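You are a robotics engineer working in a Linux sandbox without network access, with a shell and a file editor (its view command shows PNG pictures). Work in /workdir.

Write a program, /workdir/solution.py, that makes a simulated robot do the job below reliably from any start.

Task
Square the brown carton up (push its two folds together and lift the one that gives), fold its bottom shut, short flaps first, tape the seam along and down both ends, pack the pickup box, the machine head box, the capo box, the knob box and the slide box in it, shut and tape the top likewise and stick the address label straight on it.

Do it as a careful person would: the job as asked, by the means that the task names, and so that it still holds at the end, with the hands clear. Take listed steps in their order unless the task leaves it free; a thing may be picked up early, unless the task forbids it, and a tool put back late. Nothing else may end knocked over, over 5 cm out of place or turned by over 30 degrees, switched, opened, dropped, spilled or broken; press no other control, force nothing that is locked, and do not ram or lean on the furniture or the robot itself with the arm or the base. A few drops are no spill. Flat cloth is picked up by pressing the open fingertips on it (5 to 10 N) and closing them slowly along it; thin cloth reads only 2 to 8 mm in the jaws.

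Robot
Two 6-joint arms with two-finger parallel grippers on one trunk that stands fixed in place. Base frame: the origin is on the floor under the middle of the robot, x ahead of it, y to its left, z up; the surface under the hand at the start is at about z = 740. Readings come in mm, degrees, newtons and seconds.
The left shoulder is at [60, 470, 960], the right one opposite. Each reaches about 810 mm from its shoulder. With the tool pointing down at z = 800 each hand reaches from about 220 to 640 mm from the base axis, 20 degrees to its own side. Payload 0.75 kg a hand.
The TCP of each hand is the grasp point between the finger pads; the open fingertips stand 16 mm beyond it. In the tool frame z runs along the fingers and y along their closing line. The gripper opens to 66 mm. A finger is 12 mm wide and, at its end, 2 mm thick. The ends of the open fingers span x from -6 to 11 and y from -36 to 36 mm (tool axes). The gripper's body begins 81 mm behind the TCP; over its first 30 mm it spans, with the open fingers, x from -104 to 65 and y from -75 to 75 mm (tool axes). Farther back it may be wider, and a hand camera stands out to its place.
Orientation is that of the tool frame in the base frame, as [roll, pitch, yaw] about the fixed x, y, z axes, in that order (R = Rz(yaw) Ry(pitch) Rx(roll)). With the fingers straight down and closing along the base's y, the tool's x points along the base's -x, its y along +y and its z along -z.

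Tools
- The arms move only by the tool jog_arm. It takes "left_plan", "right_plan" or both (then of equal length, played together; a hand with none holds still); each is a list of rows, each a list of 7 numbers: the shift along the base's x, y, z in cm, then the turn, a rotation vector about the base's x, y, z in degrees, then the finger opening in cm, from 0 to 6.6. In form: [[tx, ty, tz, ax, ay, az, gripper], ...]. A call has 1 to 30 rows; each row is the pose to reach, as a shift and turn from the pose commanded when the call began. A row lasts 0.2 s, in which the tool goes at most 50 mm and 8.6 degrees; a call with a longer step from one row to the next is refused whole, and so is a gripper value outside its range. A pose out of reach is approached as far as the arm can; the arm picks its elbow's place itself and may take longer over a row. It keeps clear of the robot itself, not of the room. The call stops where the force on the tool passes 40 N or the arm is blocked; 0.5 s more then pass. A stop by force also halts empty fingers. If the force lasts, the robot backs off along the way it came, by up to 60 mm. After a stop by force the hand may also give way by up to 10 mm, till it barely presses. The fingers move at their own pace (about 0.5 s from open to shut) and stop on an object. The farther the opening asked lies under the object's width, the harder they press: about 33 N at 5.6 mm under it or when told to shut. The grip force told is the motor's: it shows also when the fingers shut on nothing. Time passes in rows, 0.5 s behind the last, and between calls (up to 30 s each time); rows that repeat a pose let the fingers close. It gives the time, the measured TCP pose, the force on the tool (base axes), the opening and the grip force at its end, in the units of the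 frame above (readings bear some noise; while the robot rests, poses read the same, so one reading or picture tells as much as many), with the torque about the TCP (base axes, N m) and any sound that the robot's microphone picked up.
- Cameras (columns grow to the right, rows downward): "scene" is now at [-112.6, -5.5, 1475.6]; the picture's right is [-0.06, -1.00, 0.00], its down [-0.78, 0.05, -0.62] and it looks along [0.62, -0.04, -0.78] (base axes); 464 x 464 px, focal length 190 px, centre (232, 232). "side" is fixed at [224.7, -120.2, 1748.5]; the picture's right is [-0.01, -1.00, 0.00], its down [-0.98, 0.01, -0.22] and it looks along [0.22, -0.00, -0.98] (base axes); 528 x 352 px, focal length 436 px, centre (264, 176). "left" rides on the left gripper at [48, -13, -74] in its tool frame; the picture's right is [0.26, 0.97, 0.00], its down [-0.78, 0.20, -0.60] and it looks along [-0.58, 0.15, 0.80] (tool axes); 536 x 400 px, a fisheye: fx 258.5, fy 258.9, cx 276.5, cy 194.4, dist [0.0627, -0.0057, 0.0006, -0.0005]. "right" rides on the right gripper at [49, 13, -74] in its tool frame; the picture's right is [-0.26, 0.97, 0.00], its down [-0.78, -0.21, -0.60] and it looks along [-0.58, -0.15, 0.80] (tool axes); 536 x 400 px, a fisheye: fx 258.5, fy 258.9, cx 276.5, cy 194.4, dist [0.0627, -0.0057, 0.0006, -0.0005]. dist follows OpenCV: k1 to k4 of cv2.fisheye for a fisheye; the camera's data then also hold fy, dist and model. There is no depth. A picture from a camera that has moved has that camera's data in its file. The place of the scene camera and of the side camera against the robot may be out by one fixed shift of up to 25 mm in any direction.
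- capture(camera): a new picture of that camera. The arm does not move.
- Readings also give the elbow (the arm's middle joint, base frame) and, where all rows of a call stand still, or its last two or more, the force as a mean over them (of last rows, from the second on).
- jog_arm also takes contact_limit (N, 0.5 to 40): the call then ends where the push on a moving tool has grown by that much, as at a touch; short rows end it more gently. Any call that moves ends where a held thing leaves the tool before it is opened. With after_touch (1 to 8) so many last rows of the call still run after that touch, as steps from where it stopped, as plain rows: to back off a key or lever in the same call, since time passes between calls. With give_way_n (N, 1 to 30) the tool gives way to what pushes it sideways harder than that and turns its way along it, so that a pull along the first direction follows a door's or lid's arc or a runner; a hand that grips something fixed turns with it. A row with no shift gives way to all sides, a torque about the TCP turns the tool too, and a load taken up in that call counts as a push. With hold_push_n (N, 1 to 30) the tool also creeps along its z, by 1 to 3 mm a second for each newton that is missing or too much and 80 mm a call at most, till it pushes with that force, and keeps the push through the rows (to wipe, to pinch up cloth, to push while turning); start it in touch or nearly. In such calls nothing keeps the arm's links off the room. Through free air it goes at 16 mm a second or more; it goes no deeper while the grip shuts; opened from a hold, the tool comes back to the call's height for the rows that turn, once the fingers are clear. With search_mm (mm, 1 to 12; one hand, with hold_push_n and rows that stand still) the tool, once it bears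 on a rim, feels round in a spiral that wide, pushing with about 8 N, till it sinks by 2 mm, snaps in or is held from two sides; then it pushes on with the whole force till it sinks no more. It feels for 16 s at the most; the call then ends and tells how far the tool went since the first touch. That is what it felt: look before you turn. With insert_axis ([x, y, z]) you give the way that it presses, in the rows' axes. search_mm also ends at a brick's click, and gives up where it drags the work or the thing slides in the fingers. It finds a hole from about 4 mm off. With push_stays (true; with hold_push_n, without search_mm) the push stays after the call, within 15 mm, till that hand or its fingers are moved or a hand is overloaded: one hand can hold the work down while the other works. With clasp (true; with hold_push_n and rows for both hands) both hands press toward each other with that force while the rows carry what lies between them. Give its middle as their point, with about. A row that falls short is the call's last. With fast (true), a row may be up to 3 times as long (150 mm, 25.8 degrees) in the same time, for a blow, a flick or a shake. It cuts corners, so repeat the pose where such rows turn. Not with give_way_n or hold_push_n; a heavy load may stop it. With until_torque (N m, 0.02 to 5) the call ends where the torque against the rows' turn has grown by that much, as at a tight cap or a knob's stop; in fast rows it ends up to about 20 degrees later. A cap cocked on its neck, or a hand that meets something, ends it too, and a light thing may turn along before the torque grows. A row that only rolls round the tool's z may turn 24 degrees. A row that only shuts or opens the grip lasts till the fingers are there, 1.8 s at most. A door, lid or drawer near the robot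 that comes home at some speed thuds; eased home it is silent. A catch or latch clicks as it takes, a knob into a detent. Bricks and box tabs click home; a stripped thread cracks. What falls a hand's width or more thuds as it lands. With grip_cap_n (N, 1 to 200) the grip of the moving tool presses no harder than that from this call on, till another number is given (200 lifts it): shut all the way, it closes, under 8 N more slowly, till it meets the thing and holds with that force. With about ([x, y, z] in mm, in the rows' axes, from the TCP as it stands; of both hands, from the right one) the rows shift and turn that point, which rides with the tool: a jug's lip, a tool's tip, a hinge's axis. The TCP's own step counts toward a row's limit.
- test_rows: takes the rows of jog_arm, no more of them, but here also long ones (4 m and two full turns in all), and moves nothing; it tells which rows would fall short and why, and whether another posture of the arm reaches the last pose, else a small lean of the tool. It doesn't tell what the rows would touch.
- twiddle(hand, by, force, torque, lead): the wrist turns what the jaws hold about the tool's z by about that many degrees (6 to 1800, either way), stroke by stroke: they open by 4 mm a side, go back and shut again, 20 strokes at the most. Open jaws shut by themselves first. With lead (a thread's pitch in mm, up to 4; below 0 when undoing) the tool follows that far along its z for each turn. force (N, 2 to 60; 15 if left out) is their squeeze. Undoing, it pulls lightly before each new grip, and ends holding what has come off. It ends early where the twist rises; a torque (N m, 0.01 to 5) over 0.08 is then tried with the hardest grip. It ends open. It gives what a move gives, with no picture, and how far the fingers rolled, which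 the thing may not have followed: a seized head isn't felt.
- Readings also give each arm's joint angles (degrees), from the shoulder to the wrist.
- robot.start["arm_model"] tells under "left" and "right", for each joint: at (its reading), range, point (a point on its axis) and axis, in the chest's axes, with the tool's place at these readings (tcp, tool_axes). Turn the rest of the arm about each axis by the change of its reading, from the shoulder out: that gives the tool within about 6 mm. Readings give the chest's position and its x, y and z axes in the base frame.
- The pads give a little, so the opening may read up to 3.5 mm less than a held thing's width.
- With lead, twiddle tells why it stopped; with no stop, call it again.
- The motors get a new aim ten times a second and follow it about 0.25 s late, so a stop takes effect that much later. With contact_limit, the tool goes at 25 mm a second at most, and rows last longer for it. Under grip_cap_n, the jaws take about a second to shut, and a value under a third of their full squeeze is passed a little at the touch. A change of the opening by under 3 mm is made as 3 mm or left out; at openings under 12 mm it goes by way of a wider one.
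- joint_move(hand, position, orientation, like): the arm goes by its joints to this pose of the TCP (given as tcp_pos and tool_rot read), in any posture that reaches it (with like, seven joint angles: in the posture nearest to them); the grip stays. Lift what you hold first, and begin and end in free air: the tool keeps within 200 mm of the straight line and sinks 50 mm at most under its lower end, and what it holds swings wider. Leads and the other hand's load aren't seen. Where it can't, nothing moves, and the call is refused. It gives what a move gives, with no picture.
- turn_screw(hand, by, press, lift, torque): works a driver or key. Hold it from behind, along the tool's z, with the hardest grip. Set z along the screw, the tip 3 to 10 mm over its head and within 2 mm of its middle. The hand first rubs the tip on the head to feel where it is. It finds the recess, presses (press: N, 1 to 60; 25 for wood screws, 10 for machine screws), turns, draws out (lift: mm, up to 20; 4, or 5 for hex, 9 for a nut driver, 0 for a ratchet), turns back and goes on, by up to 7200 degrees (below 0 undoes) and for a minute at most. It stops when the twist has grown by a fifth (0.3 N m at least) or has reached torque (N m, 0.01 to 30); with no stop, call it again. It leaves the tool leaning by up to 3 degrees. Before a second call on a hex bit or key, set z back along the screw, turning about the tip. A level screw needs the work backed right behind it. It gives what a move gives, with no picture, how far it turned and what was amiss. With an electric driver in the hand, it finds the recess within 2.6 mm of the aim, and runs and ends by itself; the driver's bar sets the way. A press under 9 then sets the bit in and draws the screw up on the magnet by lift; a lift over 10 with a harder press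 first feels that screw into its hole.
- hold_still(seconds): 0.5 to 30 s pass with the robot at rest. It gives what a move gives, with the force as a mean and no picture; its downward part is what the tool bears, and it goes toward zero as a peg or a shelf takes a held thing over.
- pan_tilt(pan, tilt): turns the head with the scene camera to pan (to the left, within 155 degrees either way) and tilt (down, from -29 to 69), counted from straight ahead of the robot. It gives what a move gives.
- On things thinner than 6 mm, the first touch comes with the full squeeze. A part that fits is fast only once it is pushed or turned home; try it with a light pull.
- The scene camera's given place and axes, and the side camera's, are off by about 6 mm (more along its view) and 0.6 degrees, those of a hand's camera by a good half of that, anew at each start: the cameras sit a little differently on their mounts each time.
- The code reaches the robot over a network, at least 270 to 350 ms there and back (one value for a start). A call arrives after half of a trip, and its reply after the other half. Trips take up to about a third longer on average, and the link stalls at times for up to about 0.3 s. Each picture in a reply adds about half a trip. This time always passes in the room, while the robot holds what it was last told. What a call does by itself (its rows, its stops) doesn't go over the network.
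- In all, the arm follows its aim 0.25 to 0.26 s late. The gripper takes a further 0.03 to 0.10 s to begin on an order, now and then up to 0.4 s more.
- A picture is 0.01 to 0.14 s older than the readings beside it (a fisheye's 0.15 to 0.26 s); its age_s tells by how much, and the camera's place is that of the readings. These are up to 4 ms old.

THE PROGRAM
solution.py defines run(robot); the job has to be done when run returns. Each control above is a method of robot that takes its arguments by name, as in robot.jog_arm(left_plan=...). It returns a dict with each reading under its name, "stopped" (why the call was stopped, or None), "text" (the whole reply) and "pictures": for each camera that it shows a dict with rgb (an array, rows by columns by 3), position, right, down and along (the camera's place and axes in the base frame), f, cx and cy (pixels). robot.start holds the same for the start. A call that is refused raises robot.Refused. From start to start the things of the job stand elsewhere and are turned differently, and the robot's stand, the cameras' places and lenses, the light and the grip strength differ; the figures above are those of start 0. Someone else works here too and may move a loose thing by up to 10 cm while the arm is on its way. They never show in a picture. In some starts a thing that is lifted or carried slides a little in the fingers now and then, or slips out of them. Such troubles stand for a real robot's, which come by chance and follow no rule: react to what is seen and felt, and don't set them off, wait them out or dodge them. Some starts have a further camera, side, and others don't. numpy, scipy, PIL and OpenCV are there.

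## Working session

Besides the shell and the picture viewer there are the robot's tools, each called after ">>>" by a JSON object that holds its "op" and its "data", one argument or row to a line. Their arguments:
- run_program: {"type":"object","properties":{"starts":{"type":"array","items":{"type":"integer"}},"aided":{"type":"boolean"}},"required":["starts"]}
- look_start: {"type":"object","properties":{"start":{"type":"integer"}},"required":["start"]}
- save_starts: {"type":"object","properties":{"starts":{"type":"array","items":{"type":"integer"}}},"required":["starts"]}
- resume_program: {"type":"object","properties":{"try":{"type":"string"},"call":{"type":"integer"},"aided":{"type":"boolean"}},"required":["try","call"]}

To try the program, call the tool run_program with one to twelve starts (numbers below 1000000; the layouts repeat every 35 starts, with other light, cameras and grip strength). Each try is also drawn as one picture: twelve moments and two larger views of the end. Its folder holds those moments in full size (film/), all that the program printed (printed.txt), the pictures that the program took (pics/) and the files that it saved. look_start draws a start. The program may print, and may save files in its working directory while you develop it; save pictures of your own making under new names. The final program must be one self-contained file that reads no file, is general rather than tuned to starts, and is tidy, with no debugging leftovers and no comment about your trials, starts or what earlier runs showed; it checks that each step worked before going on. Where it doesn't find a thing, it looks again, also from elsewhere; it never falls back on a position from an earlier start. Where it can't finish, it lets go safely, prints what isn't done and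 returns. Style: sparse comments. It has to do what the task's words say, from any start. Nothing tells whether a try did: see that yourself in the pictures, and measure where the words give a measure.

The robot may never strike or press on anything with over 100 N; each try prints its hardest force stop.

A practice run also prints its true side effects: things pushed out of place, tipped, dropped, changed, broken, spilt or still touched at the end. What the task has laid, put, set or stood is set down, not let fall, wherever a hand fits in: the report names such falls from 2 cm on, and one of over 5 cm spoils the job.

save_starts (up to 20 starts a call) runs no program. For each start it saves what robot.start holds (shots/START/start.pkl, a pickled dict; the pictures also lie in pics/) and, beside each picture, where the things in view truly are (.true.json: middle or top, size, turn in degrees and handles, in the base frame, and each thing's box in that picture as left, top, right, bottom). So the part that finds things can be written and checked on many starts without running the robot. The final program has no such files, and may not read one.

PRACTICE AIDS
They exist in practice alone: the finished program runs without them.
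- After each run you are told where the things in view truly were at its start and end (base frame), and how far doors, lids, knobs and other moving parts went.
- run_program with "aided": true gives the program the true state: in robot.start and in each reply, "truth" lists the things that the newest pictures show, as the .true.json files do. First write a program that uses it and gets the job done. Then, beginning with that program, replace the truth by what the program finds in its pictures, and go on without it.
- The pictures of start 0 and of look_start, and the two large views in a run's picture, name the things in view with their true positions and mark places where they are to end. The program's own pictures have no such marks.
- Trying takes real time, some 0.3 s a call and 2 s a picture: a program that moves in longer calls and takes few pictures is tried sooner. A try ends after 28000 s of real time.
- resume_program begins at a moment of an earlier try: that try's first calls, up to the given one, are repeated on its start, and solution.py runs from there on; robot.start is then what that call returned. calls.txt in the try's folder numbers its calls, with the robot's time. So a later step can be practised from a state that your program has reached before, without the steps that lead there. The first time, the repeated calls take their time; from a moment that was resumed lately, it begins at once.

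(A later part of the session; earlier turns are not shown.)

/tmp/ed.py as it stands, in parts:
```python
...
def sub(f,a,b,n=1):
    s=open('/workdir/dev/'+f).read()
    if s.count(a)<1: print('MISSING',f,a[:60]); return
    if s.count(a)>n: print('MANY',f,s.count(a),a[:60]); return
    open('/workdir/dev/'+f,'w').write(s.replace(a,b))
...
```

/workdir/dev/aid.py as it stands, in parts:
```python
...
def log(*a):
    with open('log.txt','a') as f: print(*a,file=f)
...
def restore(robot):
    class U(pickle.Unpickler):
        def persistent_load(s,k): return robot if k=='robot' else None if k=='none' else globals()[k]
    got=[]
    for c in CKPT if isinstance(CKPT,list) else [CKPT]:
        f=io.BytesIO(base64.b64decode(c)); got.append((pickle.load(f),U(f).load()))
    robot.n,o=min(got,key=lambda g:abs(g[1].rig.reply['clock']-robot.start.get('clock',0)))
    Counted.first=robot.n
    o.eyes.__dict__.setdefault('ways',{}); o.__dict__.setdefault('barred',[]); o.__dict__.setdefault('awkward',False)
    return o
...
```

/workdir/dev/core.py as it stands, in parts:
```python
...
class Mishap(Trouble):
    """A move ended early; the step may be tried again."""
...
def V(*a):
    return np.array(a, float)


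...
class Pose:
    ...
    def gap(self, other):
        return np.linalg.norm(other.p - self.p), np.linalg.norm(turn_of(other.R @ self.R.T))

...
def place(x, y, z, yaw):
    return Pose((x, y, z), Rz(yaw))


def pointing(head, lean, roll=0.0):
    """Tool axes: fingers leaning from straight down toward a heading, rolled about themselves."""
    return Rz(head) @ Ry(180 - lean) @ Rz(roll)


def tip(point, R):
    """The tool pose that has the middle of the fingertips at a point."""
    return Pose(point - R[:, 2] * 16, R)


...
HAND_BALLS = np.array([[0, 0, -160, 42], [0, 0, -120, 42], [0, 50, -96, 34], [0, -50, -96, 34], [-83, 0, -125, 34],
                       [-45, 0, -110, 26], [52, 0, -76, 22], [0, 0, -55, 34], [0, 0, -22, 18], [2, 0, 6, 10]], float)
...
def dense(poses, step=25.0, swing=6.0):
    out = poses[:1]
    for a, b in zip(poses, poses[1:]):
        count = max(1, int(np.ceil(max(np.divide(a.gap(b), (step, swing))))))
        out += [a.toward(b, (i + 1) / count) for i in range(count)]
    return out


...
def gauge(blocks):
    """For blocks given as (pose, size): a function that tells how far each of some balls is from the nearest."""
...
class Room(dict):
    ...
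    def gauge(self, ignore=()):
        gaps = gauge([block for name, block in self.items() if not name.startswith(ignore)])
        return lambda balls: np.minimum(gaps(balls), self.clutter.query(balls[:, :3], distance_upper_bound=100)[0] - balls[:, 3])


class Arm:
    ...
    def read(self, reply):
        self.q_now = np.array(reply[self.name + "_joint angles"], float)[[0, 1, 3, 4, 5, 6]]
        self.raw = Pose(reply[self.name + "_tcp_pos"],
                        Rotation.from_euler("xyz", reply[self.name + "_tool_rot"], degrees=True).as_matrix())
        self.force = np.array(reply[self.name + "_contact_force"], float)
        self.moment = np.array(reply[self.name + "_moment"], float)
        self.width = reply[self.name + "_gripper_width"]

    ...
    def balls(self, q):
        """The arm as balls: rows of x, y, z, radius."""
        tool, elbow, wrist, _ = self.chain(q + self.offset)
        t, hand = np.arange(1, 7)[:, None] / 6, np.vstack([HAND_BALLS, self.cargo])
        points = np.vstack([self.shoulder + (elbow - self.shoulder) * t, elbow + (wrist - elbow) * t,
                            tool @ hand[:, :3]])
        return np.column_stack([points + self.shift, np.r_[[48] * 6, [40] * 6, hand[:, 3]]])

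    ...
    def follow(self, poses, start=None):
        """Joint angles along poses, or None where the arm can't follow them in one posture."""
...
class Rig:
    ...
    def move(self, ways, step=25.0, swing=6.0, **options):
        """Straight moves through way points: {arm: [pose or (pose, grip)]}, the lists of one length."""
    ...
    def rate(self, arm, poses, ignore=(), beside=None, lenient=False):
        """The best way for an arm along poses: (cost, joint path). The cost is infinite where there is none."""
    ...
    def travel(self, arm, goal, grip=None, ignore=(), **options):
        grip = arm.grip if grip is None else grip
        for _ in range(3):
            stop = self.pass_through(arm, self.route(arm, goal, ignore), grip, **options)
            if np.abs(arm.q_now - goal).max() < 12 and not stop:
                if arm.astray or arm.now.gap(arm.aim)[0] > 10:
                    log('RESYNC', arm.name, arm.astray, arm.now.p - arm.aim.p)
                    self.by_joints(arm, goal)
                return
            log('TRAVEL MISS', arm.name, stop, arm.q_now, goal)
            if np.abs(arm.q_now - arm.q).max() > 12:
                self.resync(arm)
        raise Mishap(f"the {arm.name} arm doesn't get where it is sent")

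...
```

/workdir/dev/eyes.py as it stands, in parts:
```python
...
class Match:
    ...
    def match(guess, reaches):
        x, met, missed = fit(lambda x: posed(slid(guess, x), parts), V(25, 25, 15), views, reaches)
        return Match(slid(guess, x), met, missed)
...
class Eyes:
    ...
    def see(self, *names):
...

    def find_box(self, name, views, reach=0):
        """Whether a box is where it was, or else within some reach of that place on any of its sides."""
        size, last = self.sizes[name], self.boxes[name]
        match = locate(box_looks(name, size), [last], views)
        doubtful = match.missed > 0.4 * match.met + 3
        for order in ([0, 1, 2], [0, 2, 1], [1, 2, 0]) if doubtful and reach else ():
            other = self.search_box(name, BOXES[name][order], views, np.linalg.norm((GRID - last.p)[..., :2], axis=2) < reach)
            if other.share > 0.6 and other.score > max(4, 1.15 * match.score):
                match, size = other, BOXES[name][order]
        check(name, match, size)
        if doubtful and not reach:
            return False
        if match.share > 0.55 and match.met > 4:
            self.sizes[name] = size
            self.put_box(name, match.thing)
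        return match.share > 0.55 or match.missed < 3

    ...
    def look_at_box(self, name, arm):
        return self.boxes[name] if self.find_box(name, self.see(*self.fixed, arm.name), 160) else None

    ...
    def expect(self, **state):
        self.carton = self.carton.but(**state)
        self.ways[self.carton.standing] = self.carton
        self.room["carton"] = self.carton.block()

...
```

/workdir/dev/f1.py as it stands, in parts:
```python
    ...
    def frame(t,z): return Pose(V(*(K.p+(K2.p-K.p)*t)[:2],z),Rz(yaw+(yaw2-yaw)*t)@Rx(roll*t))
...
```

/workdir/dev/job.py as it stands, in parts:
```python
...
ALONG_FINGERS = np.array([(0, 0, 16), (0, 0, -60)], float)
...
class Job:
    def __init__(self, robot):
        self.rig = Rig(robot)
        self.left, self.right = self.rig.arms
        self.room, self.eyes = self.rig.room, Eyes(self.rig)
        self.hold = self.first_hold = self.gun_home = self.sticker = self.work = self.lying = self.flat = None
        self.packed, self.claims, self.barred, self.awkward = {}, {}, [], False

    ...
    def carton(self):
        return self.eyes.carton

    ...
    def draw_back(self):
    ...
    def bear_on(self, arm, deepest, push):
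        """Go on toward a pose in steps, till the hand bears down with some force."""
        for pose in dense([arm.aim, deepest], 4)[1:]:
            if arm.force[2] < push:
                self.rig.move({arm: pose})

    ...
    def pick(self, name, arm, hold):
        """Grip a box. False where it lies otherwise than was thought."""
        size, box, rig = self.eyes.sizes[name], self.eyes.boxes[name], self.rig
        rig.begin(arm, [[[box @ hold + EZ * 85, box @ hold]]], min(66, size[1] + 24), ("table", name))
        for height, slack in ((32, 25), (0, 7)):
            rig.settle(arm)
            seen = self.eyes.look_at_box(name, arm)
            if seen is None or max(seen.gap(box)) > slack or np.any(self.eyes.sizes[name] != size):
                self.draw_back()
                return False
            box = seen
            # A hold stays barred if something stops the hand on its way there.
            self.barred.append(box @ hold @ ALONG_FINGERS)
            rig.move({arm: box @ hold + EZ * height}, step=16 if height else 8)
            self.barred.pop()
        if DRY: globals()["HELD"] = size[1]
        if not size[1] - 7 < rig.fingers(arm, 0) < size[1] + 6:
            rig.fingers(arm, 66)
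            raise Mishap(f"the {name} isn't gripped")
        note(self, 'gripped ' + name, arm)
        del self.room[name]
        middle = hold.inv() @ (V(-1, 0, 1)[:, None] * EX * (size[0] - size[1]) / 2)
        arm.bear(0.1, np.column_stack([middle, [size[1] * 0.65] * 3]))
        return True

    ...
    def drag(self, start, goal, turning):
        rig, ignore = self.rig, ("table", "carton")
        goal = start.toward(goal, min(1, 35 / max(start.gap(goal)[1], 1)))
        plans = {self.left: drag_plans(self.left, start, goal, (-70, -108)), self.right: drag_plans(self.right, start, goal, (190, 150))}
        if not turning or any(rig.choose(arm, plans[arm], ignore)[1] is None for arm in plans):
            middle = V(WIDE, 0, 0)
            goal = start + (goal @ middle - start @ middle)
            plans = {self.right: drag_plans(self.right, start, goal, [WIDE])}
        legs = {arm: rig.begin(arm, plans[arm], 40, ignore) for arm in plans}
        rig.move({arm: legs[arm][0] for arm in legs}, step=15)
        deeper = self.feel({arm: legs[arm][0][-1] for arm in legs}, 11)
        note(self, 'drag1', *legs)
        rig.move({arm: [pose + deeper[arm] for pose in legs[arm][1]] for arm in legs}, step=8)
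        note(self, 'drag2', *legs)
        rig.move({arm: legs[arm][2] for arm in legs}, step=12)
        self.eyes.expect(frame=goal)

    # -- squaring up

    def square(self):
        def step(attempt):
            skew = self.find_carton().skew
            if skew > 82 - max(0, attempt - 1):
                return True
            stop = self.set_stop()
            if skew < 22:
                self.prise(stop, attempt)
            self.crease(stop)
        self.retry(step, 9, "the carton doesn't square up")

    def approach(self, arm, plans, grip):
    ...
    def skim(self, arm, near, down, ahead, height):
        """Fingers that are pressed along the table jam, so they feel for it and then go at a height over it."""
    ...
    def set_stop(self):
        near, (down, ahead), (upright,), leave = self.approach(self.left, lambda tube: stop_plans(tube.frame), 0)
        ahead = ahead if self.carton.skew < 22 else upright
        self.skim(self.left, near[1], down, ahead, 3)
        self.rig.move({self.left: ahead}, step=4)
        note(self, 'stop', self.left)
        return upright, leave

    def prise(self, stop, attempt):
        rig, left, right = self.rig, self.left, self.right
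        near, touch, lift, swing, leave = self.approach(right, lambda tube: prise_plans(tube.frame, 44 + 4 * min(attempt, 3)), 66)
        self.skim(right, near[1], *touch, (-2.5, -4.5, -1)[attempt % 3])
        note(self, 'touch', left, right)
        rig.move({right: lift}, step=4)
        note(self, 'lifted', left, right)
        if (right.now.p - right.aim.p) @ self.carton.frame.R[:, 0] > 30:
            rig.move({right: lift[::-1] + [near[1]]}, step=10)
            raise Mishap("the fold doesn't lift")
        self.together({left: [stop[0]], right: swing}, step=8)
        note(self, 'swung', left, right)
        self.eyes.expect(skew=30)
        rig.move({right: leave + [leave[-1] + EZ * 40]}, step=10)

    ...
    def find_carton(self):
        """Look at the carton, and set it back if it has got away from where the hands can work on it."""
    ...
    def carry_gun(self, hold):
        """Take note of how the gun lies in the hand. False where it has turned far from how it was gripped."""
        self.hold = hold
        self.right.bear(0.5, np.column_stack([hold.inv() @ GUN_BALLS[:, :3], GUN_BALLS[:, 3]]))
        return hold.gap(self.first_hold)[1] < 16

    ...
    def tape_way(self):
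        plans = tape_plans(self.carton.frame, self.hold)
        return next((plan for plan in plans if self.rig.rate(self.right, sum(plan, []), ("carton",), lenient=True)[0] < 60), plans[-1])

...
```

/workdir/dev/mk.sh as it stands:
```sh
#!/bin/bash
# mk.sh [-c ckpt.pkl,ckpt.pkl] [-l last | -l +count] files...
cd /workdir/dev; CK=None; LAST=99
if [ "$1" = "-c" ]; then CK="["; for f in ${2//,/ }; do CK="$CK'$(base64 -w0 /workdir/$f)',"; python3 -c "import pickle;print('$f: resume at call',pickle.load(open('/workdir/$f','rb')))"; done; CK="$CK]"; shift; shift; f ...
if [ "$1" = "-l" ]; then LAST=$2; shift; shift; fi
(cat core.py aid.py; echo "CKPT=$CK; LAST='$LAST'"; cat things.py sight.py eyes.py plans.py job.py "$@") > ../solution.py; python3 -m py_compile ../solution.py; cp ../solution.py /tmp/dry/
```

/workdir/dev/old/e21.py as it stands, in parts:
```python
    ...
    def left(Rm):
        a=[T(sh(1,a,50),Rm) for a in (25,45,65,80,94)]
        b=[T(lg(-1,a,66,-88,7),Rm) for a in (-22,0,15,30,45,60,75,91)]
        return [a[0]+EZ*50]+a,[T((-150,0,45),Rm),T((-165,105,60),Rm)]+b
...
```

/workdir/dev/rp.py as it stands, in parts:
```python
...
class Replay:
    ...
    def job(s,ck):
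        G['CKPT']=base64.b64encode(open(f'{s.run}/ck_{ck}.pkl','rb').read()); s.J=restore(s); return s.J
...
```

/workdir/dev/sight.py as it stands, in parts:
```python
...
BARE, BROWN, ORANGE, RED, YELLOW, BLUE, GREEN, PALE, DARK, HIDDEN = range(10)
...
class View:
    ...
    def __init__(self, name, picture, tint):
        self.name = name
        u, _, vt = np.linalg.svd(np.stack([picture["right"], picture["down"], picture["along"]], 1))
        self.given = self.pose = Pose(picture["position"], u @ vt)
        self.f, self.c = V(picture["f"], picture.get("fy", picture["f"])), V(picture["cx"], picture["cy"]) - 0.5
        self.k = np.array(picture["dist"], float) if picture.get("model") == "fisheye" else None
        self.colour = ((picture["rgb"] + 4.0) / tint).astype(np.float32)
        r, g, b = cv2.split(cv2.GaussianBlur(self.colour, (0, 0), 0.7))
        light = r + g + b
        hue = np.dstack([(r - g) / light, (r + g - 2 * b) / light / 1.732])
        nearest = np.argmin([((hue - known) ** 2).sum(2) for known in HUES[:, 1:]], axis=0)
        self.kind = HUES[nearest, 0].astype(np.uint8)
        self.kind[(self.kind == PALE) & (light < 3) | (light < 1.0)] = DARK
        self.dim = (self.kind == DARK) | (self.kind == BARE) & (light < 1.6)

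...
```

View /workdir/v/a.png

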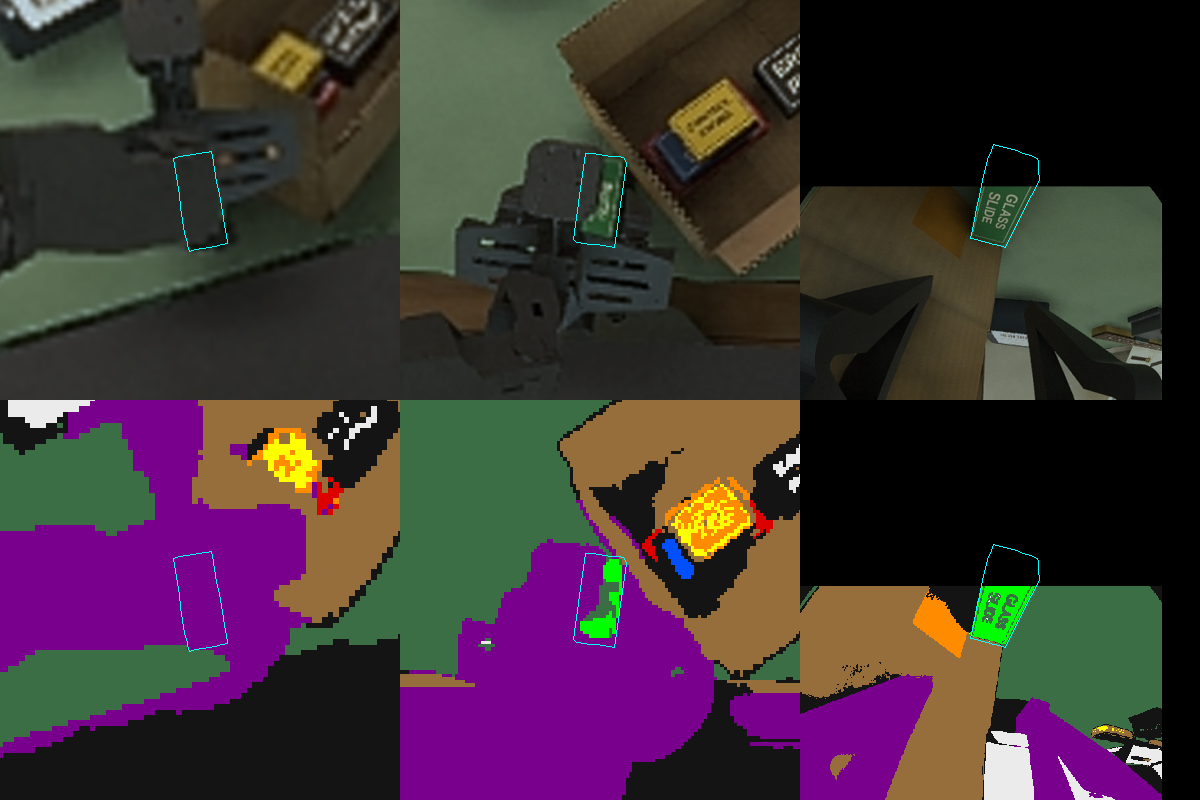

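```bash
cd /workdir/dev; cp job.py /tmp/job097.py; cp plans.py /tmp/plans097.py; cp core.py /tmp/core097.py; cp eyes.py /tmp/eyes097.py; cat /tmp/ed.py; cat > /tmp/e.py <<'E'
exec(open('/tmp/ed.py').read())
sub('sight.py','''        self.dim = (self.kind''','''        # White print on green has the table's hue.
        self.kind[cv2.morphologyEx((self.kind == GREEN).astype(np.uint8), cv2.MORPH_CLOSE, np.ones((7, 7))) > 0] = GREEN
        self.dim = (self.kind''')
sub('eyes.py','def find_box(self, name, views, reach=0):','def find_box(self, name, views, reach=0, least=4):')
sub('eyes.py','other.score > max(4, 1.15 * match.score)','other.score > max(least, 1.15 * match.score)')
sub('eyes.py','self.see(*self.fixed, arm.name), 160) else None','self.see(*self.fixed, arm.name), 160, 18) else None')
sub('job.py','''            seen = self.eyes.look_at_box(name, arm)
            if seen is None or max(seen.gap(box)) > slack or np.any(self.eyes.sizes[name] != size):
                self.draw_back()
                return False
            box = seen
            # A hold stays barred if something stops the hand on its way there.
            self.barred.append(box @ hold @ ALONG_FINGERS)
            rig.move(''','''            # A hold stays barred if the hand doesn't get there.
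            self.barred.append(box @ hold @ ALONG_FINGERS)
            seen = self.eyes.look_at_box(name, arm) or (box if height else None)
            if seen is None or max(seen.gap(box)) > slack or np.any(self.eyes.sizes[name] != size):
                self.draw_back()
                return False
            box = seen
            rig.move(''')
sub('core.py','''            log('TRAVEL MISS', arm.name, stop, arm.q_now, goal)
''','''            log('TRAVEL MISS', arm.name, stop, arm.q_now, goal)
            if stop and "left the tool" in stop:
                raise Mishap(stop)
''')
sub('job.py','''            skew = self.find_carton().skew
            if skew > 82 - max(0, attempt - 1):
                return True
            stop = self.set_stop()
            if skew < 22:
''','''            skew = self.find_carton().skew
            if skew > 82 - max(0, attempt - 1):
                return True
            if 7 < skew < 22:
                # Half open, it would tip up whole, so it is pressed flat again.
                self.drag(self.carton.frame, self.flat, False)
            stop = self.set_stop()
            if skew < 22:
''')
sub('job.py','self.eyes.expect(frame=goal)\n\n    # -- squaring up','self.eyes.expect(frame=goal, skew=2)\n\n    # -- squaring up')
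sub('job.py','''        for pose in dense([arm.aim, deepest], 4)[1:]:
            if arm.force[2] < push:
''','''        for k, pose in enumerate(dense([arm.aim, deepest], 4)[1:]):
            # At first the joints' friction adds to the reading.
            if arm.force[2] < push or k < 2 and np.linalg.norm(arm.force) < push + 6:
''')
E
python3 /tmp/e.py; cd ..; awk '/===== 5/,/===== 6/' runs/097_start11/log.txt | /tmp/f 170 | grep -E "WHY|TAPE|begin run|steady|see carton|MISH" | head -24; sed -n 128,136p dev/plans.py
```

```text
import sys
def sub(f,a,b,n=1):
    s=open('/workdir/dev/'+f).read()
    if s.count(a)<1: print('MISSING',f,a[:60]); return
    if s.count(a)>n: print('MANY',f,s.count(a),a[:60]); return
    open('/workdir/dev/'+f,'w').write(s.replace(a,b))
def between(f,a,z,b):
    s=open('/workdir/dev/'+f).read(); i=s.index(a); j=s.index(z,i+len(a)) if z else len(s)
    open('/workdir/dev/'+f,'w').write(s[:i]+b+s[j:])
 see carton #376 131/7 [ 384.8 -197.3 922. ] -60 S skew 88(87.6) flaps [89. 78. 52. 45.]([88.8, 88.7, 52.9, 45.8]) err[2.2 1.5] -0.4
 see carton #382 85/5 [ 385.4 -196.9 922. ] -60 S skew 87(87.6) flaps [90. 88. 92. 92.]([89.7, 89.7, 90.0, 90.0]) err[2.5 2.4] -0.4
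begin run_tape left inf None 48 None
WHY arm-16 arm-18 arm-19 arm-24 arm-31 arm-40 far
 see carton #427 153/11 [ 385.9 -194.3 922. ] -59 S skew 87(87.6) flaps [90. 82. 87. 85.]([89.9, 89.9, 90.2, 90.2]) err[2. 2.7] -0.2
TAPE [0.7400000095367432, 0.7699999809265137, 0.75, 0.6399999856948853, 0.5799999833106995, 0.550000011920929, -0.009999999776482582] [90. 82. 87.3 84.8]
 see carton #431 161/6 [ 386. -194.4 922. ] -59 S skew 88(87.6) flaps [90. 82. 87. 85.]([89.9, 89.9, 90.2, 90.2]) err[2.2 2.5] -0.2
 see carton #461 129/4 [ 385.8 -194.6 922. ] -59 S skew 87(87.6) flaps [90. 81. 88. 84.]([89.9, 89.9, 90.2, 90.2]) err[1.7 2.9] -0.2
 see carton #469 88/8 [ 386.5 -194.5 922. ] -59 S skew 87(87.6) flaps [90. 84. 92. 93.]([89.9, 89.9, 90.2, 90.2]) err[2.4 3. ] -0.3
begin run_tape left inf None 48 None
WHY arm-16 arm-17 arm-20 arm-24 arm-32 arm-40 follow8/9 far
 see carton #516 155/7 [ 390. -192.3 922. ] -58 S skew 88(87.6) flaps [90. 81. 86. 81.]([89.9, 89.9, 90.2, 90.1]) err[2.3 2.5] -0.1
TAPE [0.7599999904632568, 0.7599999904632568, 0.6899999976158142, 0.6200000047683716, 0.5899999737739563, 0.5299999713897705, -0.009999999776482582] [90. 81.4 86.3 80.9]
 see carton #520 155/8 [ 390. -192.4 922. ] -58 S skew 88(87.6) flaps [90. 81. 86. 80.]([89.9, 89.9, 90.2, 90.1]) err[2.3 2.3] -0.1
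 see carton #550 127/1 [ 390. -192.6 922. ] -58 S skew 88(87.6) flaps [90. 80. 87. 79.]([89.9, 89.9, 90.2, 90.1]) err[2.2 2.3] -0.1
 see carton #556 88/7 [ 390.6 -192.6 922. ] -58 S skew 88(87.6) flaps [90. 88. 92. 92.]([89.9, 89.9, 90.2, 90.2]) err[2.8 2.2] -0.2
begin run_tape left inf None 48 None
WHY arm-16 arm-17 arm-20 arm-24 arm-32 arm-40 follow8/9 limits far
 see carton #602 161/10 [ 394. -188.6 922. ] -57 S skew 88(87.6) flaps [90. 82. 86. 84.]([89.9, 89.9, 90.2, 90.2]) err[2.2 2.2] 0.2
TAPE [0.7599999904632568, 0.75, 0.7099999785423279, 0.6100000143051147, 0.5899999737739563, 0.5, -0.009999999776482582] [90. 81.8 86.3 83.6]
        at = lambda z: tip(V(x, 60, z), pointing(head, lean, roll))
        return [[at(45)], [at(-10)], [at(-26)], [at(60)]]
    return inside(rim, [plan(x, head, lean, roll) for roll in (0, 180, 90, -90) for x in (-60, -30)
                        for head in (-50, -35, -65) for lean in (50, 42)])


def tape_plans(rim, hold):
    """The roller goes up the right end wall, along the seam and down the left one, the gun tilted as far as may be."""
    def plan(tilt):
```

```bash
cd /workdir/dev; ./mk.sh stub.py; sed -n 134,150p plans.py; grep -h "begin run_tape" ../runs/09*/log.txt ../runs/089*/log.txt | awk '{print $4,$5}' | tr '\n' ';'; cat > /tmp/a.py <<'E'
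exec(open('/workdir/dev/rp.py').read())
R=Replay('097_start11'); J=R.job(5); rig=J.rig; left,right=rig.arms
print(J.work.p,J.work.yaw, right.offset,left.offset, right.shift,left.shift)
J6=R.job(6); J=R.job(5); rig=J.rig; left,right=rig.arms
J.first_hold=J6.first_hold; J.carry_gun(J.first_hold); del J.room['gun'],J.room['gun handle']
for yaw,p in ((-52,(378,-182)),(-60,(385,-197)),(-66,(385,-197)),(-45,(378,-182)),(-52,(378,-212)),(-60,(360,-200))):
    J.eyes.expect(frame=place(*p,922,yaw),flaps=(90,90,90,90))
    way=J.tape_way(); right.q=rig.rate(right,sum(way,[]),('carton',),lenient=True)[1][0]
    path=right.follow(dense(sum(way[:3],[right.aim]))); right.q=path[-1]
    ahead=np.vstack([right.balls(q) for q in right.follow(dense(sum(way[3:],[right.aim])))[::3]])
    out=[]
    for x,y,head,lean,roll in product((-90,-60,-30,0),(60,),(-80,-65,-50,-35),(42,50,58),(0,90,-90,180)):
        at=lambda z: J.carton.frame@tip(V(x,y,z),pointing(head,lean,roll))
        c,path=rig.rate(left,[at(45),at(-26),at(60)],('carton',),ahead,True)
        if path: out.append((round(c),x,y,head,lean,roll))
    print(yaw,p,sorted(out)[:8])
E
python3 /tmp/a.py 2>&1 | tail
```

```text
def tape_plans(rim, hold):
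    """The roller goes up the right end wall, along the seam and down the left one, the gun tilted as far as may be."""
    def plan(tilt):
        legs = [[(165, 45, 15), (165, -52, 15), (140, -52, 15)], [(96, -52, 15), (96, -34, 15)],
                [(96, -5, 15), (116, 4, 15), (124, 14, 15), (121, 22, 15), (111, 21, 15), (106, 3, 15), (32, 3, 12)],
                [(-40, 3, -12), (-100, 3, -38), (-122, 3, tilt + 7), (-132, 3, tilt), (-122, 0, tilt)],
                [(-112, -4, tilt), (-110, -18, tilt), (-107, -38, tilt)], [(-150, -40, tilt + 5), (-180, 0, -30), (-190, 85, 0)]]
        return [[gun_at(*key) @ hold for key in leg] for leg in legs]
    return inside(rim, [plan(tilt) for tilt in (-67, -63, -58, -52)])


def clasp_way(start, end, quarter):
    """The point between the hands, as they move the carton and turn it by a quarter or not at all."""
    high = TABLE + 166
    heights = [start.p[2] + 18, high - 8, high, high, high, high - 25, end.p[2] + 15] if quarter else [start.p[2] + 8] * 7
    return [Pose(V(*(start.p + (end.p - start.p) * t)[:2], z), Rz(start.yaw + wrap(end.yaw - start.yaw) * t) @ Rx(-quarter * t))
            for t, z in zip((0, 0, 0.1, 0.3, 0.5, 0.7, 0.9, 1, 1), (start.p[2], *heights, end.p[2]))]
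inf None;inf None;inf None;9.4 [4];7.3 [0];7.8 [4];5.2 [4];7.6 [4];0.8 [4];8.6 [4];7.7 [4];5.6 [4];0.5 [4];8.1 [4];5.3 [4];8.1 [4];5.3 [4];4.5 [4];3.1 [4];9.8 [4];7.2 [4];13.9 [0];12.2 [0];7.7 [4];7.0 [4];14.0 [0];14.1 [0];7.6 [4];5.7 [4];15.8 [0];14.4 [0];6.5 [4];4.8 [4];24.3 [0];32.2 [0];25.4 [0];20.1 [0];12.6 [4];12.1 [0];12.4 [4];10.7 [4];13.8 [0];7.4 [0];7.2 [4];5.9 [4];13.9 [0];11.7 [0];7.9 [4];7.6 [0];14.1 [0];9.4 [4];6.9 [4];5.4 [4];[ 378. -182.  740.] -52.0 [-1.5  0.1 -0.2  4.8  1.7  0.7] [ 1.5  0.5 -0.7 -5.2 -1.6 -2.1] [7.4 1.1 1.6] [-6.1 -2.9 -2. ]
-52 (378, -182) [(1, -90, 60, -65, 50, -90), (1, -90, 60, -65, 50, 0), (1, -90, 60, -65, 58, -90), (1, -90, 60, -65, 58, 0), (3, -90, 60, -65, 50, 90), (3, -90, 60, -65, 50, 180), (3, -90, 60, -65, 58, 90), (3, -90, 60, -65, 58, 180)]
-60 (385, -197) [(6, -90, 60, -50, 58, 0), (6, -90, 60, -50, 58, 90), (8, -90, 60, -50, 58, 180), (9, -90, 60, -50, 58, -90), (13, -90, 60, -50, 50, 0), (14, -90, 60, -50, 50, -90), (15, -90, 60, -50, 50, 180), (17, -90, 60, -50, 50, 90)]
Traceback (most recent call last):
  File "/tmp/a.py", line 8, in <module>
    way=J.tape_way(); right.q=rig.rate(right,sum(way,[]),('carton',),lenient=True)[1][0]
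                              ~~~~~~~~~~~~~~~~~~~~~~~~~~~~~~~~~~~~~~~~~~~~~~~~~~~~~~~^^^
TypeError: 'NoneType' object is not subscriptable
```

```bash
cd /workdir/dev; sed -n '/^def pointing/,/^def resting/p' core.py; cat > /tmp/a.py <<'E'
exec(open('/workdir/dev/rp.py').read())
g=gauge([(Pose((0,0,-50)),(244,164,100))])
for roll in (0,180,90,-90):
  for lean in (42,50,58,64):
    print(roll,lean,[round(g(np.column_stack([tip(V(x,60,-3),pointing(head,lean,roll))@HAND_BALLS[:7,:3],HAND_BALLS[:7,3]])).min()) for x in (-90,-60,-30) for head in (-35,-50,-65)])
E
python3 /tmp/a.py 2>&1 | tail -16; cd ..; grep -h "^steady" runs/097*/log.txt | cut -c1-70 | head -14
```

```text
def pointing(head, lean, roll=0.0):
    """Tool axes: fingers leaning from straight down toward a heading, rolled about themselves."""
    return Rz(head) @ Ry(180 - lean) @ Rz(roll)


def tip(point, R):
    """The tool pose that has the middle of the fingertips at a point."""
    return Pose(point - R[:, 2] * 16, R)


def finger(point, R, side, opening=66.0):
    """The tool pose that has one fingertip, the one toward a side, at a point."""
    return tip(point - R[:, 1] * np.sign(R[:, 1] @ side) * (opening / 2 + 1), R)


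def resting(point, R, opening):
0 42 [47, 49, 54, 29, 41, 51, 25, 41, 50]
0 50 [45, 47, 53, 25, 38, 46, 19, 36, 43]
0 58 [45, 47, 53, 24, 36, 41, 17, 26, 37]
0 64 [45, 47, 53, 24, 32, 37, 16, 19, 33]
180 42 [65, 63, 61, 51, 50, 51, 46, 46, 50]
180 50 [62, 59, 58, 44, 43, 46, 35, 36, 43]
180 58 [59, 56, 55, 38, 36, 41, 24, 26, 37]
180 64 [58, 54, 53, 33, 32, 37, 16, 19, 33]
90 42 [53, 55, 60, 36, 46, 58, 29, 45, 58]
90 50 [51, 53, 58, 31, 42, 56, 21, 41, 56]
90 58 [50, 52, 57, 28, 40, 55, 16, 38, 55]
90 64 [50, 52, 57, 28, 40, 55, 15, 38, 55]
-90 42 [53, 55, 56, 36, 46, 45, 29, 43, 44]
-90 50 [51, 53, 53, 31, 39, 39, 21, 34, 38]
-90 58 [50, 52, 50, 28, 32, 34, 16, 24, 31]
-90 64 [50, 50, 48, 28, 27, 30, 15, 16, 27]
steady #1089 l e[ 5.5 -2.8 24.5] F[-1.3  0.2 13.5] w22  | C[438, -131,
steady #373 l e[ 3.9 -1.7 17.8] F[ 5.4  0.4 12.7] w22  | C[319, -228, 
steady #366 l e[ 3.8 -1.7 17.3] F[ 6.3  0.8 13.6] w22  | C[311, -229, 
steady #910 l e[ 4.3 -1.  21.7] F[ 4.4 -0.  12.2] w22  | C[428, -126, 
steady #641 l e[ 4.  -0.2 20.3] F[ 2.9  0.5 13.4] w22  | C[299, -230, 
steady #1164 l e[ 5.1 -1.1 21.4] F[-6.  -1.5 14. ] w22  | C[427, -135,
steady #1266 l e[ 5.8 -1.  23.5] F[-1.4 -0.5 14.4] w22  | C[427, -135,
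steady #402 l e[ 4.6 -1.  17.2] F[ 7.   1.3 15.7] w22  | C[308, -223, 
steady #958 l e[ 4.2 -1.8 20.4] F[-1.4 -1.4 12.9] w22  | C[443, -127, 
steady #509 l e[ 4.4  0.2 16.9] F[ 6.7  2.2 12.4] w22  | C[312, -230, 
steady #1068 l e[ 5.1 -0.2 21. ] F[-3.4  0.1 13.6] w22  | C[429, -129,
```

```bash
cd /workdir/dev; cat > /tmp/e.py <<'E'
exec(open('/tmp/ed.py').read())
sub('plans.py','''for roll in (0, 180, 90, -90) for x in (-60, -30)
                        for head in (-50, -35, -65) for lean in (50, 42)])''','''for roll in (0, 180, 90, -90) for x in (-60, -30, -90)
                        for head in (-50, -35, -65) for lean in (50, 42, 57)])''')
E
python3 /tmp/e.py; cd ..; grep -nE "=====|^STOP|MISH|CARRY" runs/097_start21/log.txt | cut -c1-120; grep -B4 -A3 -m3 "^STOP" runs/097_start21/log.txt | /tmp/f 190
```

```text
1:===== 0 find the things t 0.0 call 0
8:===== 1 make room t 113.4 call 49
145:===== 2 square the carton up t 460.0 call 261
164:STOP stopped in row 10 (right hand): the force on the tool passed its limit at 41 N (the readings are from after the
165:MISHAP stopped in row 10 (right hand): the force on the tool passed its limit at 41 N (the readings are from after t
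185:STOP stopped in row 4 (right hand): the force on the tool passed its limit at 57 N (the readings are from after the 
186:MISHAP stopped in row 4 (right hand): the force on the tool passed its limit at 57 N (the readings are from after th
206:STOP stopped in row 10 (right hand): the force on the tool passed its limit at 46 N (the readings are from after the
207:MISHAP stopped in row 10 (right hand): the force on the tool passed its limit at 46 N (the readings are from after t
227:STOP stopped in row 10 (right hand): the force on the tool passed its limit at 40 N (the readings are from after the
228:MISHAP stopped in row 10 (right hand): the force on the tool passed its limit at 40 N (the readings are from after t
248:STOP stopped in row 4 (right hand): the force on the tool passed its limit at 40 N (the readings are from after the 
249:MISHAP stopped in row 4 (right hand): the force on the tool passed its limit at 40 N (the readings are from after th
283:STOP stopped in row 4 (right hand): the held thing left the tool; the commanded pose is now the measured one []
294:===== 3 stand it bottom up t 902.7 call 507
319:===== 4 fold the bottom shut t 970.2 call 539
353:===== 5 tape the bottom t 1078.7 call 587
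404:===== 6 turn it on its side t 1254.6 call 674
432:===== 7 stand it upright t 1297.0 call 696
456:===== 8 spread the flaps t 1333.3 call 714
483:===== 9 pack the boxes t 1364.3 call 732
624:===== 10 fold the top shut t 1907.2 call 1068
650:===== 11 tape the top t 1991.3 call 1106
761:===== 12 stick the label on t 2365.1 call 1299
begin approach right 0.4 [0] 3 [ -2.1 15.3 142.2 -97.9 -45.2 27. ]
felt #293 r e[-1.8 -0.5 4.7] F[12. -4.1 17.6] w66 | C[427, -27, 742] yaw-106 lw=2 
TEXT 294 stops so far: 1, the hardest at 41 N
TEXT 294 stopped in row 10 (right hand): the force on the tool passed its limit at 41 N (the readings are from after the stop); the commanded pose is now the measured one
STOP stopped in row 10 (right hand): the force on the tool passed its limit at 41 N (the readings are from after the stop); the commanded pose is now the measured one []
MISHAP stopped in row 10 (right hand): the force on the tool passed its limit at 41 N (the readings are from after the stop); the commanded pose is now the measured one
RESYNC left True [-0.6 -0.1 6.5]
--
begin approach right 2.5 [0] 3 [ -1.6 14.8 143.4 -96.4 -44.7 26.2]
 see carton #323 237/4 [430.4 -29.1] -105 L skew 2(2.0) flaps [-0. 0. 0. 0.]([0.1, 0.1, 0.1, None]) err[7.9 1.3] 0.3
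begin approach right 0.2 [1] 3 [ -1.2 13.2 141.6 -103.2 -42.2 32.9]
felt #327 r e[0.8 1.8 4.8] F[12.8 -6.7 22.1] w66 | C[423, -31, 742] yaw-105 lw=2 
STOP stopped in row 4 (right hand): the force on the tool passed its limit at 57 N (the readings are from after the stop); the commanded pose is now the measured one []
MISHAP stopped in row 4 (right hand): the force on the tool passed its limit at 57 N (the readings are from after the stop); the commanded pose is now the measured one
RESYNC left True [0.1 1.2 4.8]
--
begin approach right 2.6 [1] 3 [ -1.1 13.2 141.6 -103.2 -42.1 32.9]
 see carton #355 233/4 [431.2 -36.8] -106 L skew 2(2.0) flaps [-0. 0. 0. 0.]([0.1, 0.0, 0.1, None]) err[7.9 2.4] 0.3
begin approach right 0.9 [1] 3 [ -2.5 12.5 143. -102.8 -42.1 31.9]
felt #358 r e[1.9 0.9 4.8] F[ 12. -10.2 24.3] w66 | C[424, -39, 742] yaw-106 lw=2 
STOP stopped in row 10 (right hand): the force on the tool passed its limit at 46 N (the readings are from after the stop); the commanded pose is now the measured one []
MISHAP stopped in row 10 (right hand): the force on the tool passed its limit at 46 N (the readings are from after the stop); the commanded pose is now the measured one
RESYNC left True [2.2 1.8 6.9]
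```

```bash
cd /workdir; sed -n 145,294p runs/097_start21/log.txt | /tmp/f 200 | grep -E "^felt.* r e|^touch|^lifted|^swung|^stop|^STOP" | cut -c1-150; echo; for d in runs/089_* runs/097_*; do grep -hE -m2 "^felt.* r e|^touch" $d/log.txt | /tmp/f 150| sed -E 's/ l e\[[^]]*\] F\[[^]]*\] w[0-9]+//; s/ \| C.*//' | tr '\n' ' '; grep -m1 -E "site flat" $d/log.txt | cut -c10-50; done; sed -n '/^def resting/,/^[A-Z]/p' dev/core.py | head -8
```

```text
stop #280 l e[1. 4.6 6.4] F[-3.2 -4.9 10. ] w0 | C[426, -25, 742] yaw-105 lw=2 
felt #293 r e[-1.8 -0.5 4.7] F[12. -4.1 17.6] w66 | C[427, -27, 742] yaw-106 lw=2 
STOP stopped in row 10 (right hand): the force on the tool passed its limit at 41 N (the readings are from after the stop); the commanded pose is now 
stop #315 l e[0.4 1.5 4.5] F[ -7.1 -10.9 11.4] w0 | C[423, -30, 742] yaw-105 lw=2 
felt #327 r e[0.8 1.8 4.8] F[12.8 -6.7 22.1] w66 | C[423, -31, 742] yaw-105 lw=2 
STOP stopped in row 4 (right hand): the force on the tool passed its limit at 57 N (the readings are from after the stop); the commanded pose is now t
stop #349 l e[1.3 3.4 6.4] F[-3.5 -6.2 10.2] w0 | C[423, -38, 742] yaw-106 lw=2 
felt #358 r e[1.9 0.9 4.8] F[ 12. -10.2 24.3] w66 | C[424, -39, 742] yaw-106 lw=2 
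STOP stopped in row 10 (right hand): the force on the tool passed its limit at 46 N (the readings are from after the stop); the commanded pose is now 
stop #382 l e[0.9 2.9 6.7] F[-3.7 -5.3 8.2] w0 | C[424, -45, 742] yaw-107 lw=2 
felt #394 r e[ 0.2 -0.9 4.9] F[16.7 -8. 27.2] w66 | C[425, -47, 742] yaw-107 lw=2 
STOP stopped in row 10 (right hand): the force on the tool passed its limit at 40 N (the readings are from after the stop); the commanded pose is now 
stop #417 l e[0.4 3.5 6.5] F[-2.5 -4.3 6.9] w0 | C[425, -52, 742] yaw-108 lw=2 
felt #429 r e[1. 0.9 4.9] F[13.1 -4.6 21.7] w66 | C[426, -54, 742] yaw-108 lw=2 
STOP stopped in row 4 (right hand): the force on the tool passed its limit at 40 N (the readings are from after the stop); the commanded pose is now t
stop #454 l e[2.5 3. 6.9] F[-4.2 -5.2 7.8] w0 | C[423, -63, 742] yaw-108 lw=2 
felt #465 r e[1.8 2.8 5. ] F[11.1 -6.6 25.1] w66 | C[423, -64, 742] yaw-108 lw=2 
touch #466 l e[-0.5 7.2 6.7] F[-5.4 -1.9 8.9] w0 r e[3.9 3.1 1.5] F[12.1 -2. 7.8] w66 | C[427, -61, 742] yaw-108 lw=2 
lifted #468 l e[-7.6 11.1 6. ] F[-5. -0.7 4.4] w0 r e[0.7 2.2 0.9] F[ 2.2 -0. -3.2] w66 | C[433, -57, 742] yaw-108 lw=42 
swung #469 l e[-4.9 4.5 3.6] F[-1.4 2.8 6.2] w0 r e[-0.7 2.1 3.5] F[ 3.6 -2. 1. ] w66 | C[429, -56, 743] yaw-107 tilt1 lw=84.8 
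STOP stopped in row 4 (right hand): the held thing left the tool; the commanded pose is now the measured one []

felt #280 r e[0.2 1.1 5.8] F[ 1.3 -9.2 18.9] w66 touch #281 r e[9.5 4.9 3.3] F[10.6 3.7 -0.1] w66  30 [ 410. -115.  740.] -88 34
felt #414 r e[-0.1 -0. 7. ] F[ -0.6 -11.2 22.8] w66 touch #415 r e[6.6 3.7 3.8] F[8. 3.8 1.6] w66  25 [ 430. -190.  740.] -96 57
felt #223 r e[ 0.4 -1.1 7. ] F[ 0.3 -10.5 21.3] w66 touch #224 r e[8.5 3.6 3.6] F[10.5 3.2 0.3] w66  26 [ 410. -145.  740.] -96 32
felt #274 r e[-0.1 1.9 6.9] F[ -0.7 -11.1 9.9] w66 touch #275 r e[10.5 0.4 2.9] F[ 8.6 4.7 -0.9] w66  34 [450. -10. 740.] -76 33
felt #340 r e[-0.3 -0.1 6.8] F[ 5.2 -12.1 23.3] w65 touch #341 r e[7.4 2.8 3.2] F[10.9 3.4 0.6] w66  28 [ 430. -115.  740.] -96 41
felt #329 r e[0.8 0.1 7.2] F[ 0.6 -9.7 22.8] w66 touch #330 r e[8.4 3.2 3.2] F[10.2 4. 1. ] w66  25 [ 430. -205.  740.] -96 34
felt #273 r e[ 0.4 -0.3 5.9] F[-0. -8.4 17.9] w66 touch #274 r e[8.8 3. 3.4] F[7.7 3.6 0. ] w66  22 [ 430. -190.  740.] -96 89
felt #298 r e[1. 0.6 5.9] F[ 1.8 -7.4 16.2] w66 touch #299 r e[8.2 3.4 3.3] F[8.6 2.4 1.5] w66  26 [ 430. -175.  740.] -96 32
felt #223 r e[2. 1.3 6.8] F[ 2.7 -10.9 24. ] w66 touch #224 r e[7.9 6.6 3.4] F[11.9 4.1 0.1] w66  28 [ 410. -145.  740.] -96 32
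felt #229 r e[-0.8 -0.8 4.1] F[ 1.2 -6.4 22.1] w65 touch #230 r e[6.6 5.4 3.4] F[10.9 2.6 6.9] w66  50 [ 370. -190.  740.] -104 40
felt #584 r e[-0.4 0.3 7.9] F[ 3.6 -11.6 27.3] w66 touch #585 r e[7.2 5.9 3. ] F[9.6 4.2 0.9] w66  40 [ 390. -115.  740.] -96 36
felt #206 r e[-0.4 0.2 5.8] F[ 2.5 -11.5 20.7] w65 touch #207 r e[10. 3. 3.2] F[11.4 2.4 0.5] w66  29 [ 410. -115.  740.] -88 34
felt #293 r e[-1.8 -0.5 4.7] F[12. -4.1 17.6] w66 felt #327 r e[0.8 1.8 4.8] F[12.8 -6.7 22.1] w66  28 [430. -10. 740.] -104 40
felt #243 r e[2. 0.8 5. ] F[ 6. -7.2 22.1] w66 touch #244 r e[5. 3.4 3.2] F[11.8 2. 2.7] w66  31 [ 410. -100.  740.] -104 71
felt #279 r e[-0.9 0.6 7.4] F[ 1.8 -10. 19.9] w66 touch #280 r e[10.2 3.7 3.4] F[10.5 4.8 0.2] w66  39 [ 410. -100.  740.] -88 33
felt #316 r e[1.5 0.3 5.5] F[ 0.1 -7.3 22.3] w66 touch #317 r e[9.5 4. 3.3] F[12.4 3.4 2.9] w66  66 [ 370. -235.  740.] -96 43
def resting(point, R, opening):
    """The tool pose that has the fingertips' lowest edge level with a point and their foremost edge over it."""
    corners = np.array([[x, y * (opening / 2 + 2), 16] for x in (-6, 6) for y in (-1, 1)]) @ R.T
    ahead, low = unit(R[:, 2] * V(1, 1, 0)), corners[:, 2].min()
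    return Pose(point - EZ * low - ahead * (corners[corners[:, 2] < low + 12] @ ahead).max(), R)


# ---------------------------------------------------------------- arms
```

```bash
cd /workdir/dev; cat > /tmp/e.py <<'E'
exec(open('/tmp/ed.py').read())
sub('job.py','''        self.skim(right, near[1], *touch, (-2.5, -4.5, -1)[attempt % 3])
''','''        # The next time, the fingers go higher if they jam now, and else lower.
        height, self.skimming = self.skimming, min(self.skimming + 1.5, 1)
        self.skim(right, near[1], *touch, height)
        self.skimming = max(height - 2, -4.5)
''')
sub('job.py','self.packed, self.claims, self.barred, self.awkward = {}, {}, [], False','self.packed, self.claims, self.barred, self.awkward, self.skimming = {}, {}, [], False, -2.5')
sub('aid.py',"o.__dict__.setdefault('awkward',False)","o.__dict__.setdefault('awkward',False); o.__dict__.setdefault('skimming',-2.5)")
E
python3 /tmp/e.py; cd ..; sed -n 650,761p runs/097_start21/log.txt | /tmp/f 150 | grep -E "^tape|TAPE|steady|heard|MISH|STOP" | sed -E 's/ \| C.*(rip|snap)/ \1/; s/ \| C.*//' | cut -c1-140 | head -40; for s in 18 19 25; do grep -B2 "^STOP out of" runs/097_start$s/log.txt | /tmp/f 160 | grep -v "^TEXT" | grep -v "^--"| head -9; done
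```

```text
TEXT 1147 heard: rip, snap, rip
tape #1147 r e[10.7 -2.8 -2.1] F[ 5.9 0.6 -8.9] w23 roller[118.8 -4.2 -41. ] 2rip snap
tape #1148 r e[10.4 -2.3 -3. ] F[ 7.8 0.2 -8.1] w23 roller[118.6 -3.3 -12.9] 3rip snap
tape #1149 r e[ 2.6 -2.5 -3.4] F[-1.7 -3.2 -5.7] w23 roller[122.7 -4.9 -1.2] 4rip snap
tape #1150 r e[ 1.3 -1. -1.7] F[-3.3 -4.5 -5. ] w22 roller[126.2 -2.1 11.9] 4rip snap
tape #1151 r e[-1. 0.1 -2.5] F[ 0.1 0.2 -6.5] w22 roller[119.7 -1.9 19.6] 4rip snap
tape #1152 r e[ 0.1 -0.8 -3.3] F[ 3.4 4.5 -2.9] w22 roller[111.4 -2.6 17.5] 4rip snap
tape #1153 r e[0.4 1.6 5.2] F[3.6 1.3 6.4] w22 roller[101.3 7.3 10.7] 5rip snap
tape #1154 r e[0.5 0.5 6.8] F[2.4 4.2 3. ] w22 roller[30.3 3.9 10.7] 7rip snap
steady #1164 l e[ 5.1 -1.1 21.4] F[-6. -1.5 14. ] w22
TEXT 1165 heard: rip, rip, rip, rip
tape #1166 r e[ 2.5 1.1 11.8] F[ 2.5 -3.4 4.3] w22 roller[-36.7 6.5 15. ] 11rip snap
tape #1167 r e[3.3 3. 7.1] F[ 5.3 -2.8 2.2] w22 roller[-93.4 5.8 12.1] 13rip snap
tape #1168 r e[1.5 0.5 5.2] F[ 7.9 -3.2 0.2] w22 roller[-118.9 0.9 10.3] 14rip snap
tape #1169 r e[ 0.4 -1.5 -0.5] F[ 7. -4.3 -4.4] w22 roller[-133.4 -1.5 -0.3] 14rip snap
tape #1170 r e[-4.6 -2.6 0.4] F[-13.4 3.8 -5.6] w22 roller[-130. 0.2 -4.7] 15rip snap
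tape #1171 r e[-8.2 -4.3 1.5] F[-15.2 4. -5.8] w22 roller[-124.7 -0.4 -9.3] 16rip snap
tape #1172 r e[-6.9 -5.1 -0.6] F[-7. -0.3 -1.3] w22 roller[-122.1 -2. -26.6] 1rip
TEXT 1173 heard: snap, rip
tape #1173 r e[-8. -5.1 -1.1] F[-8.5 0.3 -1.7] w23 roller[-120.7 -2.4 -47.8] 2rip snap
tape #1174 r e[ 0.8 -1.9 -3.5] F[ 8.4 -4.6 -3.8] w23 roller[-150.9 -3.5 -45.8] 2rip snap
tape #1175 r e[ 0.6 -0.7 -3.9] F[-5.7 4.3 -3.8] w23 roller[-181.6 -3.3 -4.8] 2rip snap
tape #1176 r e[-0.9 0.8 -4. ] F[-4.2 4.9 -1.8] w22 roller[-191. -0.3 81. ] 2rip snapsnap
TAPE [0.8199999928474426, 0.8299999833106995, 0.75, 0.6700000166893005, 0.6299999952316284, 0.44999998807907104, 0.8899999856948853] [89.5 8
TEXT 1248 heard: rip, snap, rip, snap, rip
tape #1248 r e[10.4 -1.5 0.8] F[ 7.7 0.9 -9. ] w23 roller[119.3 -0.5 -38.3] 3rip snapsnap
tape #1249 r e[ 9.9 -2. 0.4] F[ 7.4 1.5 -8.8] w23 roller[119.2 -2.5 -9.9] 4rip snapsnap
tape #1250 r e[ 1.9 -0.2 -0.1] F[-1.9 -3.8 -5.5] w23 roller[122.5 -0.4 1.9] 4rip snapsnap
tape #1251 r e[-0.6 -0.5 -1. ] F[-3. -4.5 -5.9] w22 roller[124.8 -0.9 12.5] 4rip snapsnap
tape #1252 r e[-0.7 0.6 -1.2] F[-0.4 0.3 -7.6] w22 roller[120.2 0.3 20.8] 4rip snapsnap
tape #1253 r e[-0.8 1.2 -1.3] F[ 4.1 5.4 -3.3] w22 roller[111. 1.3 19.3] 4rip snapsnap
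tape #1254 r e[-0.5 2.9 7.6] F[1.9 0.3 5.8] w22 roller[102.5 8.4 12.1] 5rip snapsnap
tape #1255 r e[0.1 0.7 8.1] F[3.1 4.7 2. ] w22 roller[31.1 5.3 11.6] 8rip snapsnap
steady #1266 l e[ 5.8 -1. 23.5] F[-1.4 -0.5 14.4] w22
tape #1268 r e[ 0.2 1.3 11.2] F[ 2.5 -3.8 3.6] w22 roller[-40.8 6.8 14.3] 12rip snapsnap
tape #1269 r e[0.8 1.8 8.5] F[ 4.4 -3. 1.9] w22 roller[-97.3 5.9 12.8] 14rip snapsnap
tape #1270 r e[-1.3 0.5 7.4] F[ 5.8 -4.2 0.8] w22 roller[-122.4 3.7 11.5] 15rip snapsnap
tape #1271 r e[-1.5 -0.7 0.2] F[ 7.6 -4.9 -3.5] w22 roller[-135.2 0.2 0.5] 15rip snapsnap
tape #1272 r e[-6.5 -2.4 1.1] F[-12.6 3.3 -5.8] w22 roller[-131.9 1.3 -4. ] 15rip snapsnap
tape #1273 r e[-10.7 -4.2 2.1] F[-14.6 4.3 -4.9] w22 roller[-127.7 1.3 -9.2] 16rip snapsnap
over #260 l e[-2.1 -0.2 0.5] F[ 1.3 -0.3 0.1] w31 | 
STOP out of reach ["left hand out of reach, approached as far as the arm can: row 3 (row 3: the arm would meet the robot's body; short by 5.0 mm and 0.0 degrees
over #269 l e[ 0.4 -1. -0.8] F[-1.7 -0.6 2. ] w31 | 
STOP out of reach ["left hand out of reach, approached as far as the arm can: row 3 (row 3: the arm would meet the robot's body; short by 5.0 mm and 0.0 degrees
over #279 l e[ 0.3 -0.1 -0.1] F[-2.4 -1.6 2.4] w31 | 
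STOP out of reach ["left hand out of reach, approached as far as the arm can: row 3 (row 3: the arm would meet the robot's body; short by 4.0 mm and 0.0 degrees
over #327 l e[0.7 0.3 0.7] F[-2.7 0.4 -3.9] w31 | 
STOP out of reach ["left hand out of reach, approached as far as the arm can: row 3 (row 3: the arm would meet the robot's body; short by 6.0 mm and 0.0 degrees
over #340 l e[-0.6 -0.9 -0.8] F[-1.7 -2. 3.1] w31 | 
begin fold_long left 0.1 [0] 12 [ 90.5 42. 63.4 -40.5 43.4 60.3]
STOP out of reach ["left hand out of reach, approached as far as the arm can: row 2 (row 2: the arm would meet the robot's body; short by 5.0 mm and 0.0 degrees
begin fold_long left 0.5 [3] 12 [ 88.3 38.6 69.1 -35.1 35. 51. ]
STOP out of reach ["left hand out of reach, approached as far as the arm can: row 3 (row 3: the arm would meet the robot's body; short by 9.0 mm and 0.0 degrees
```

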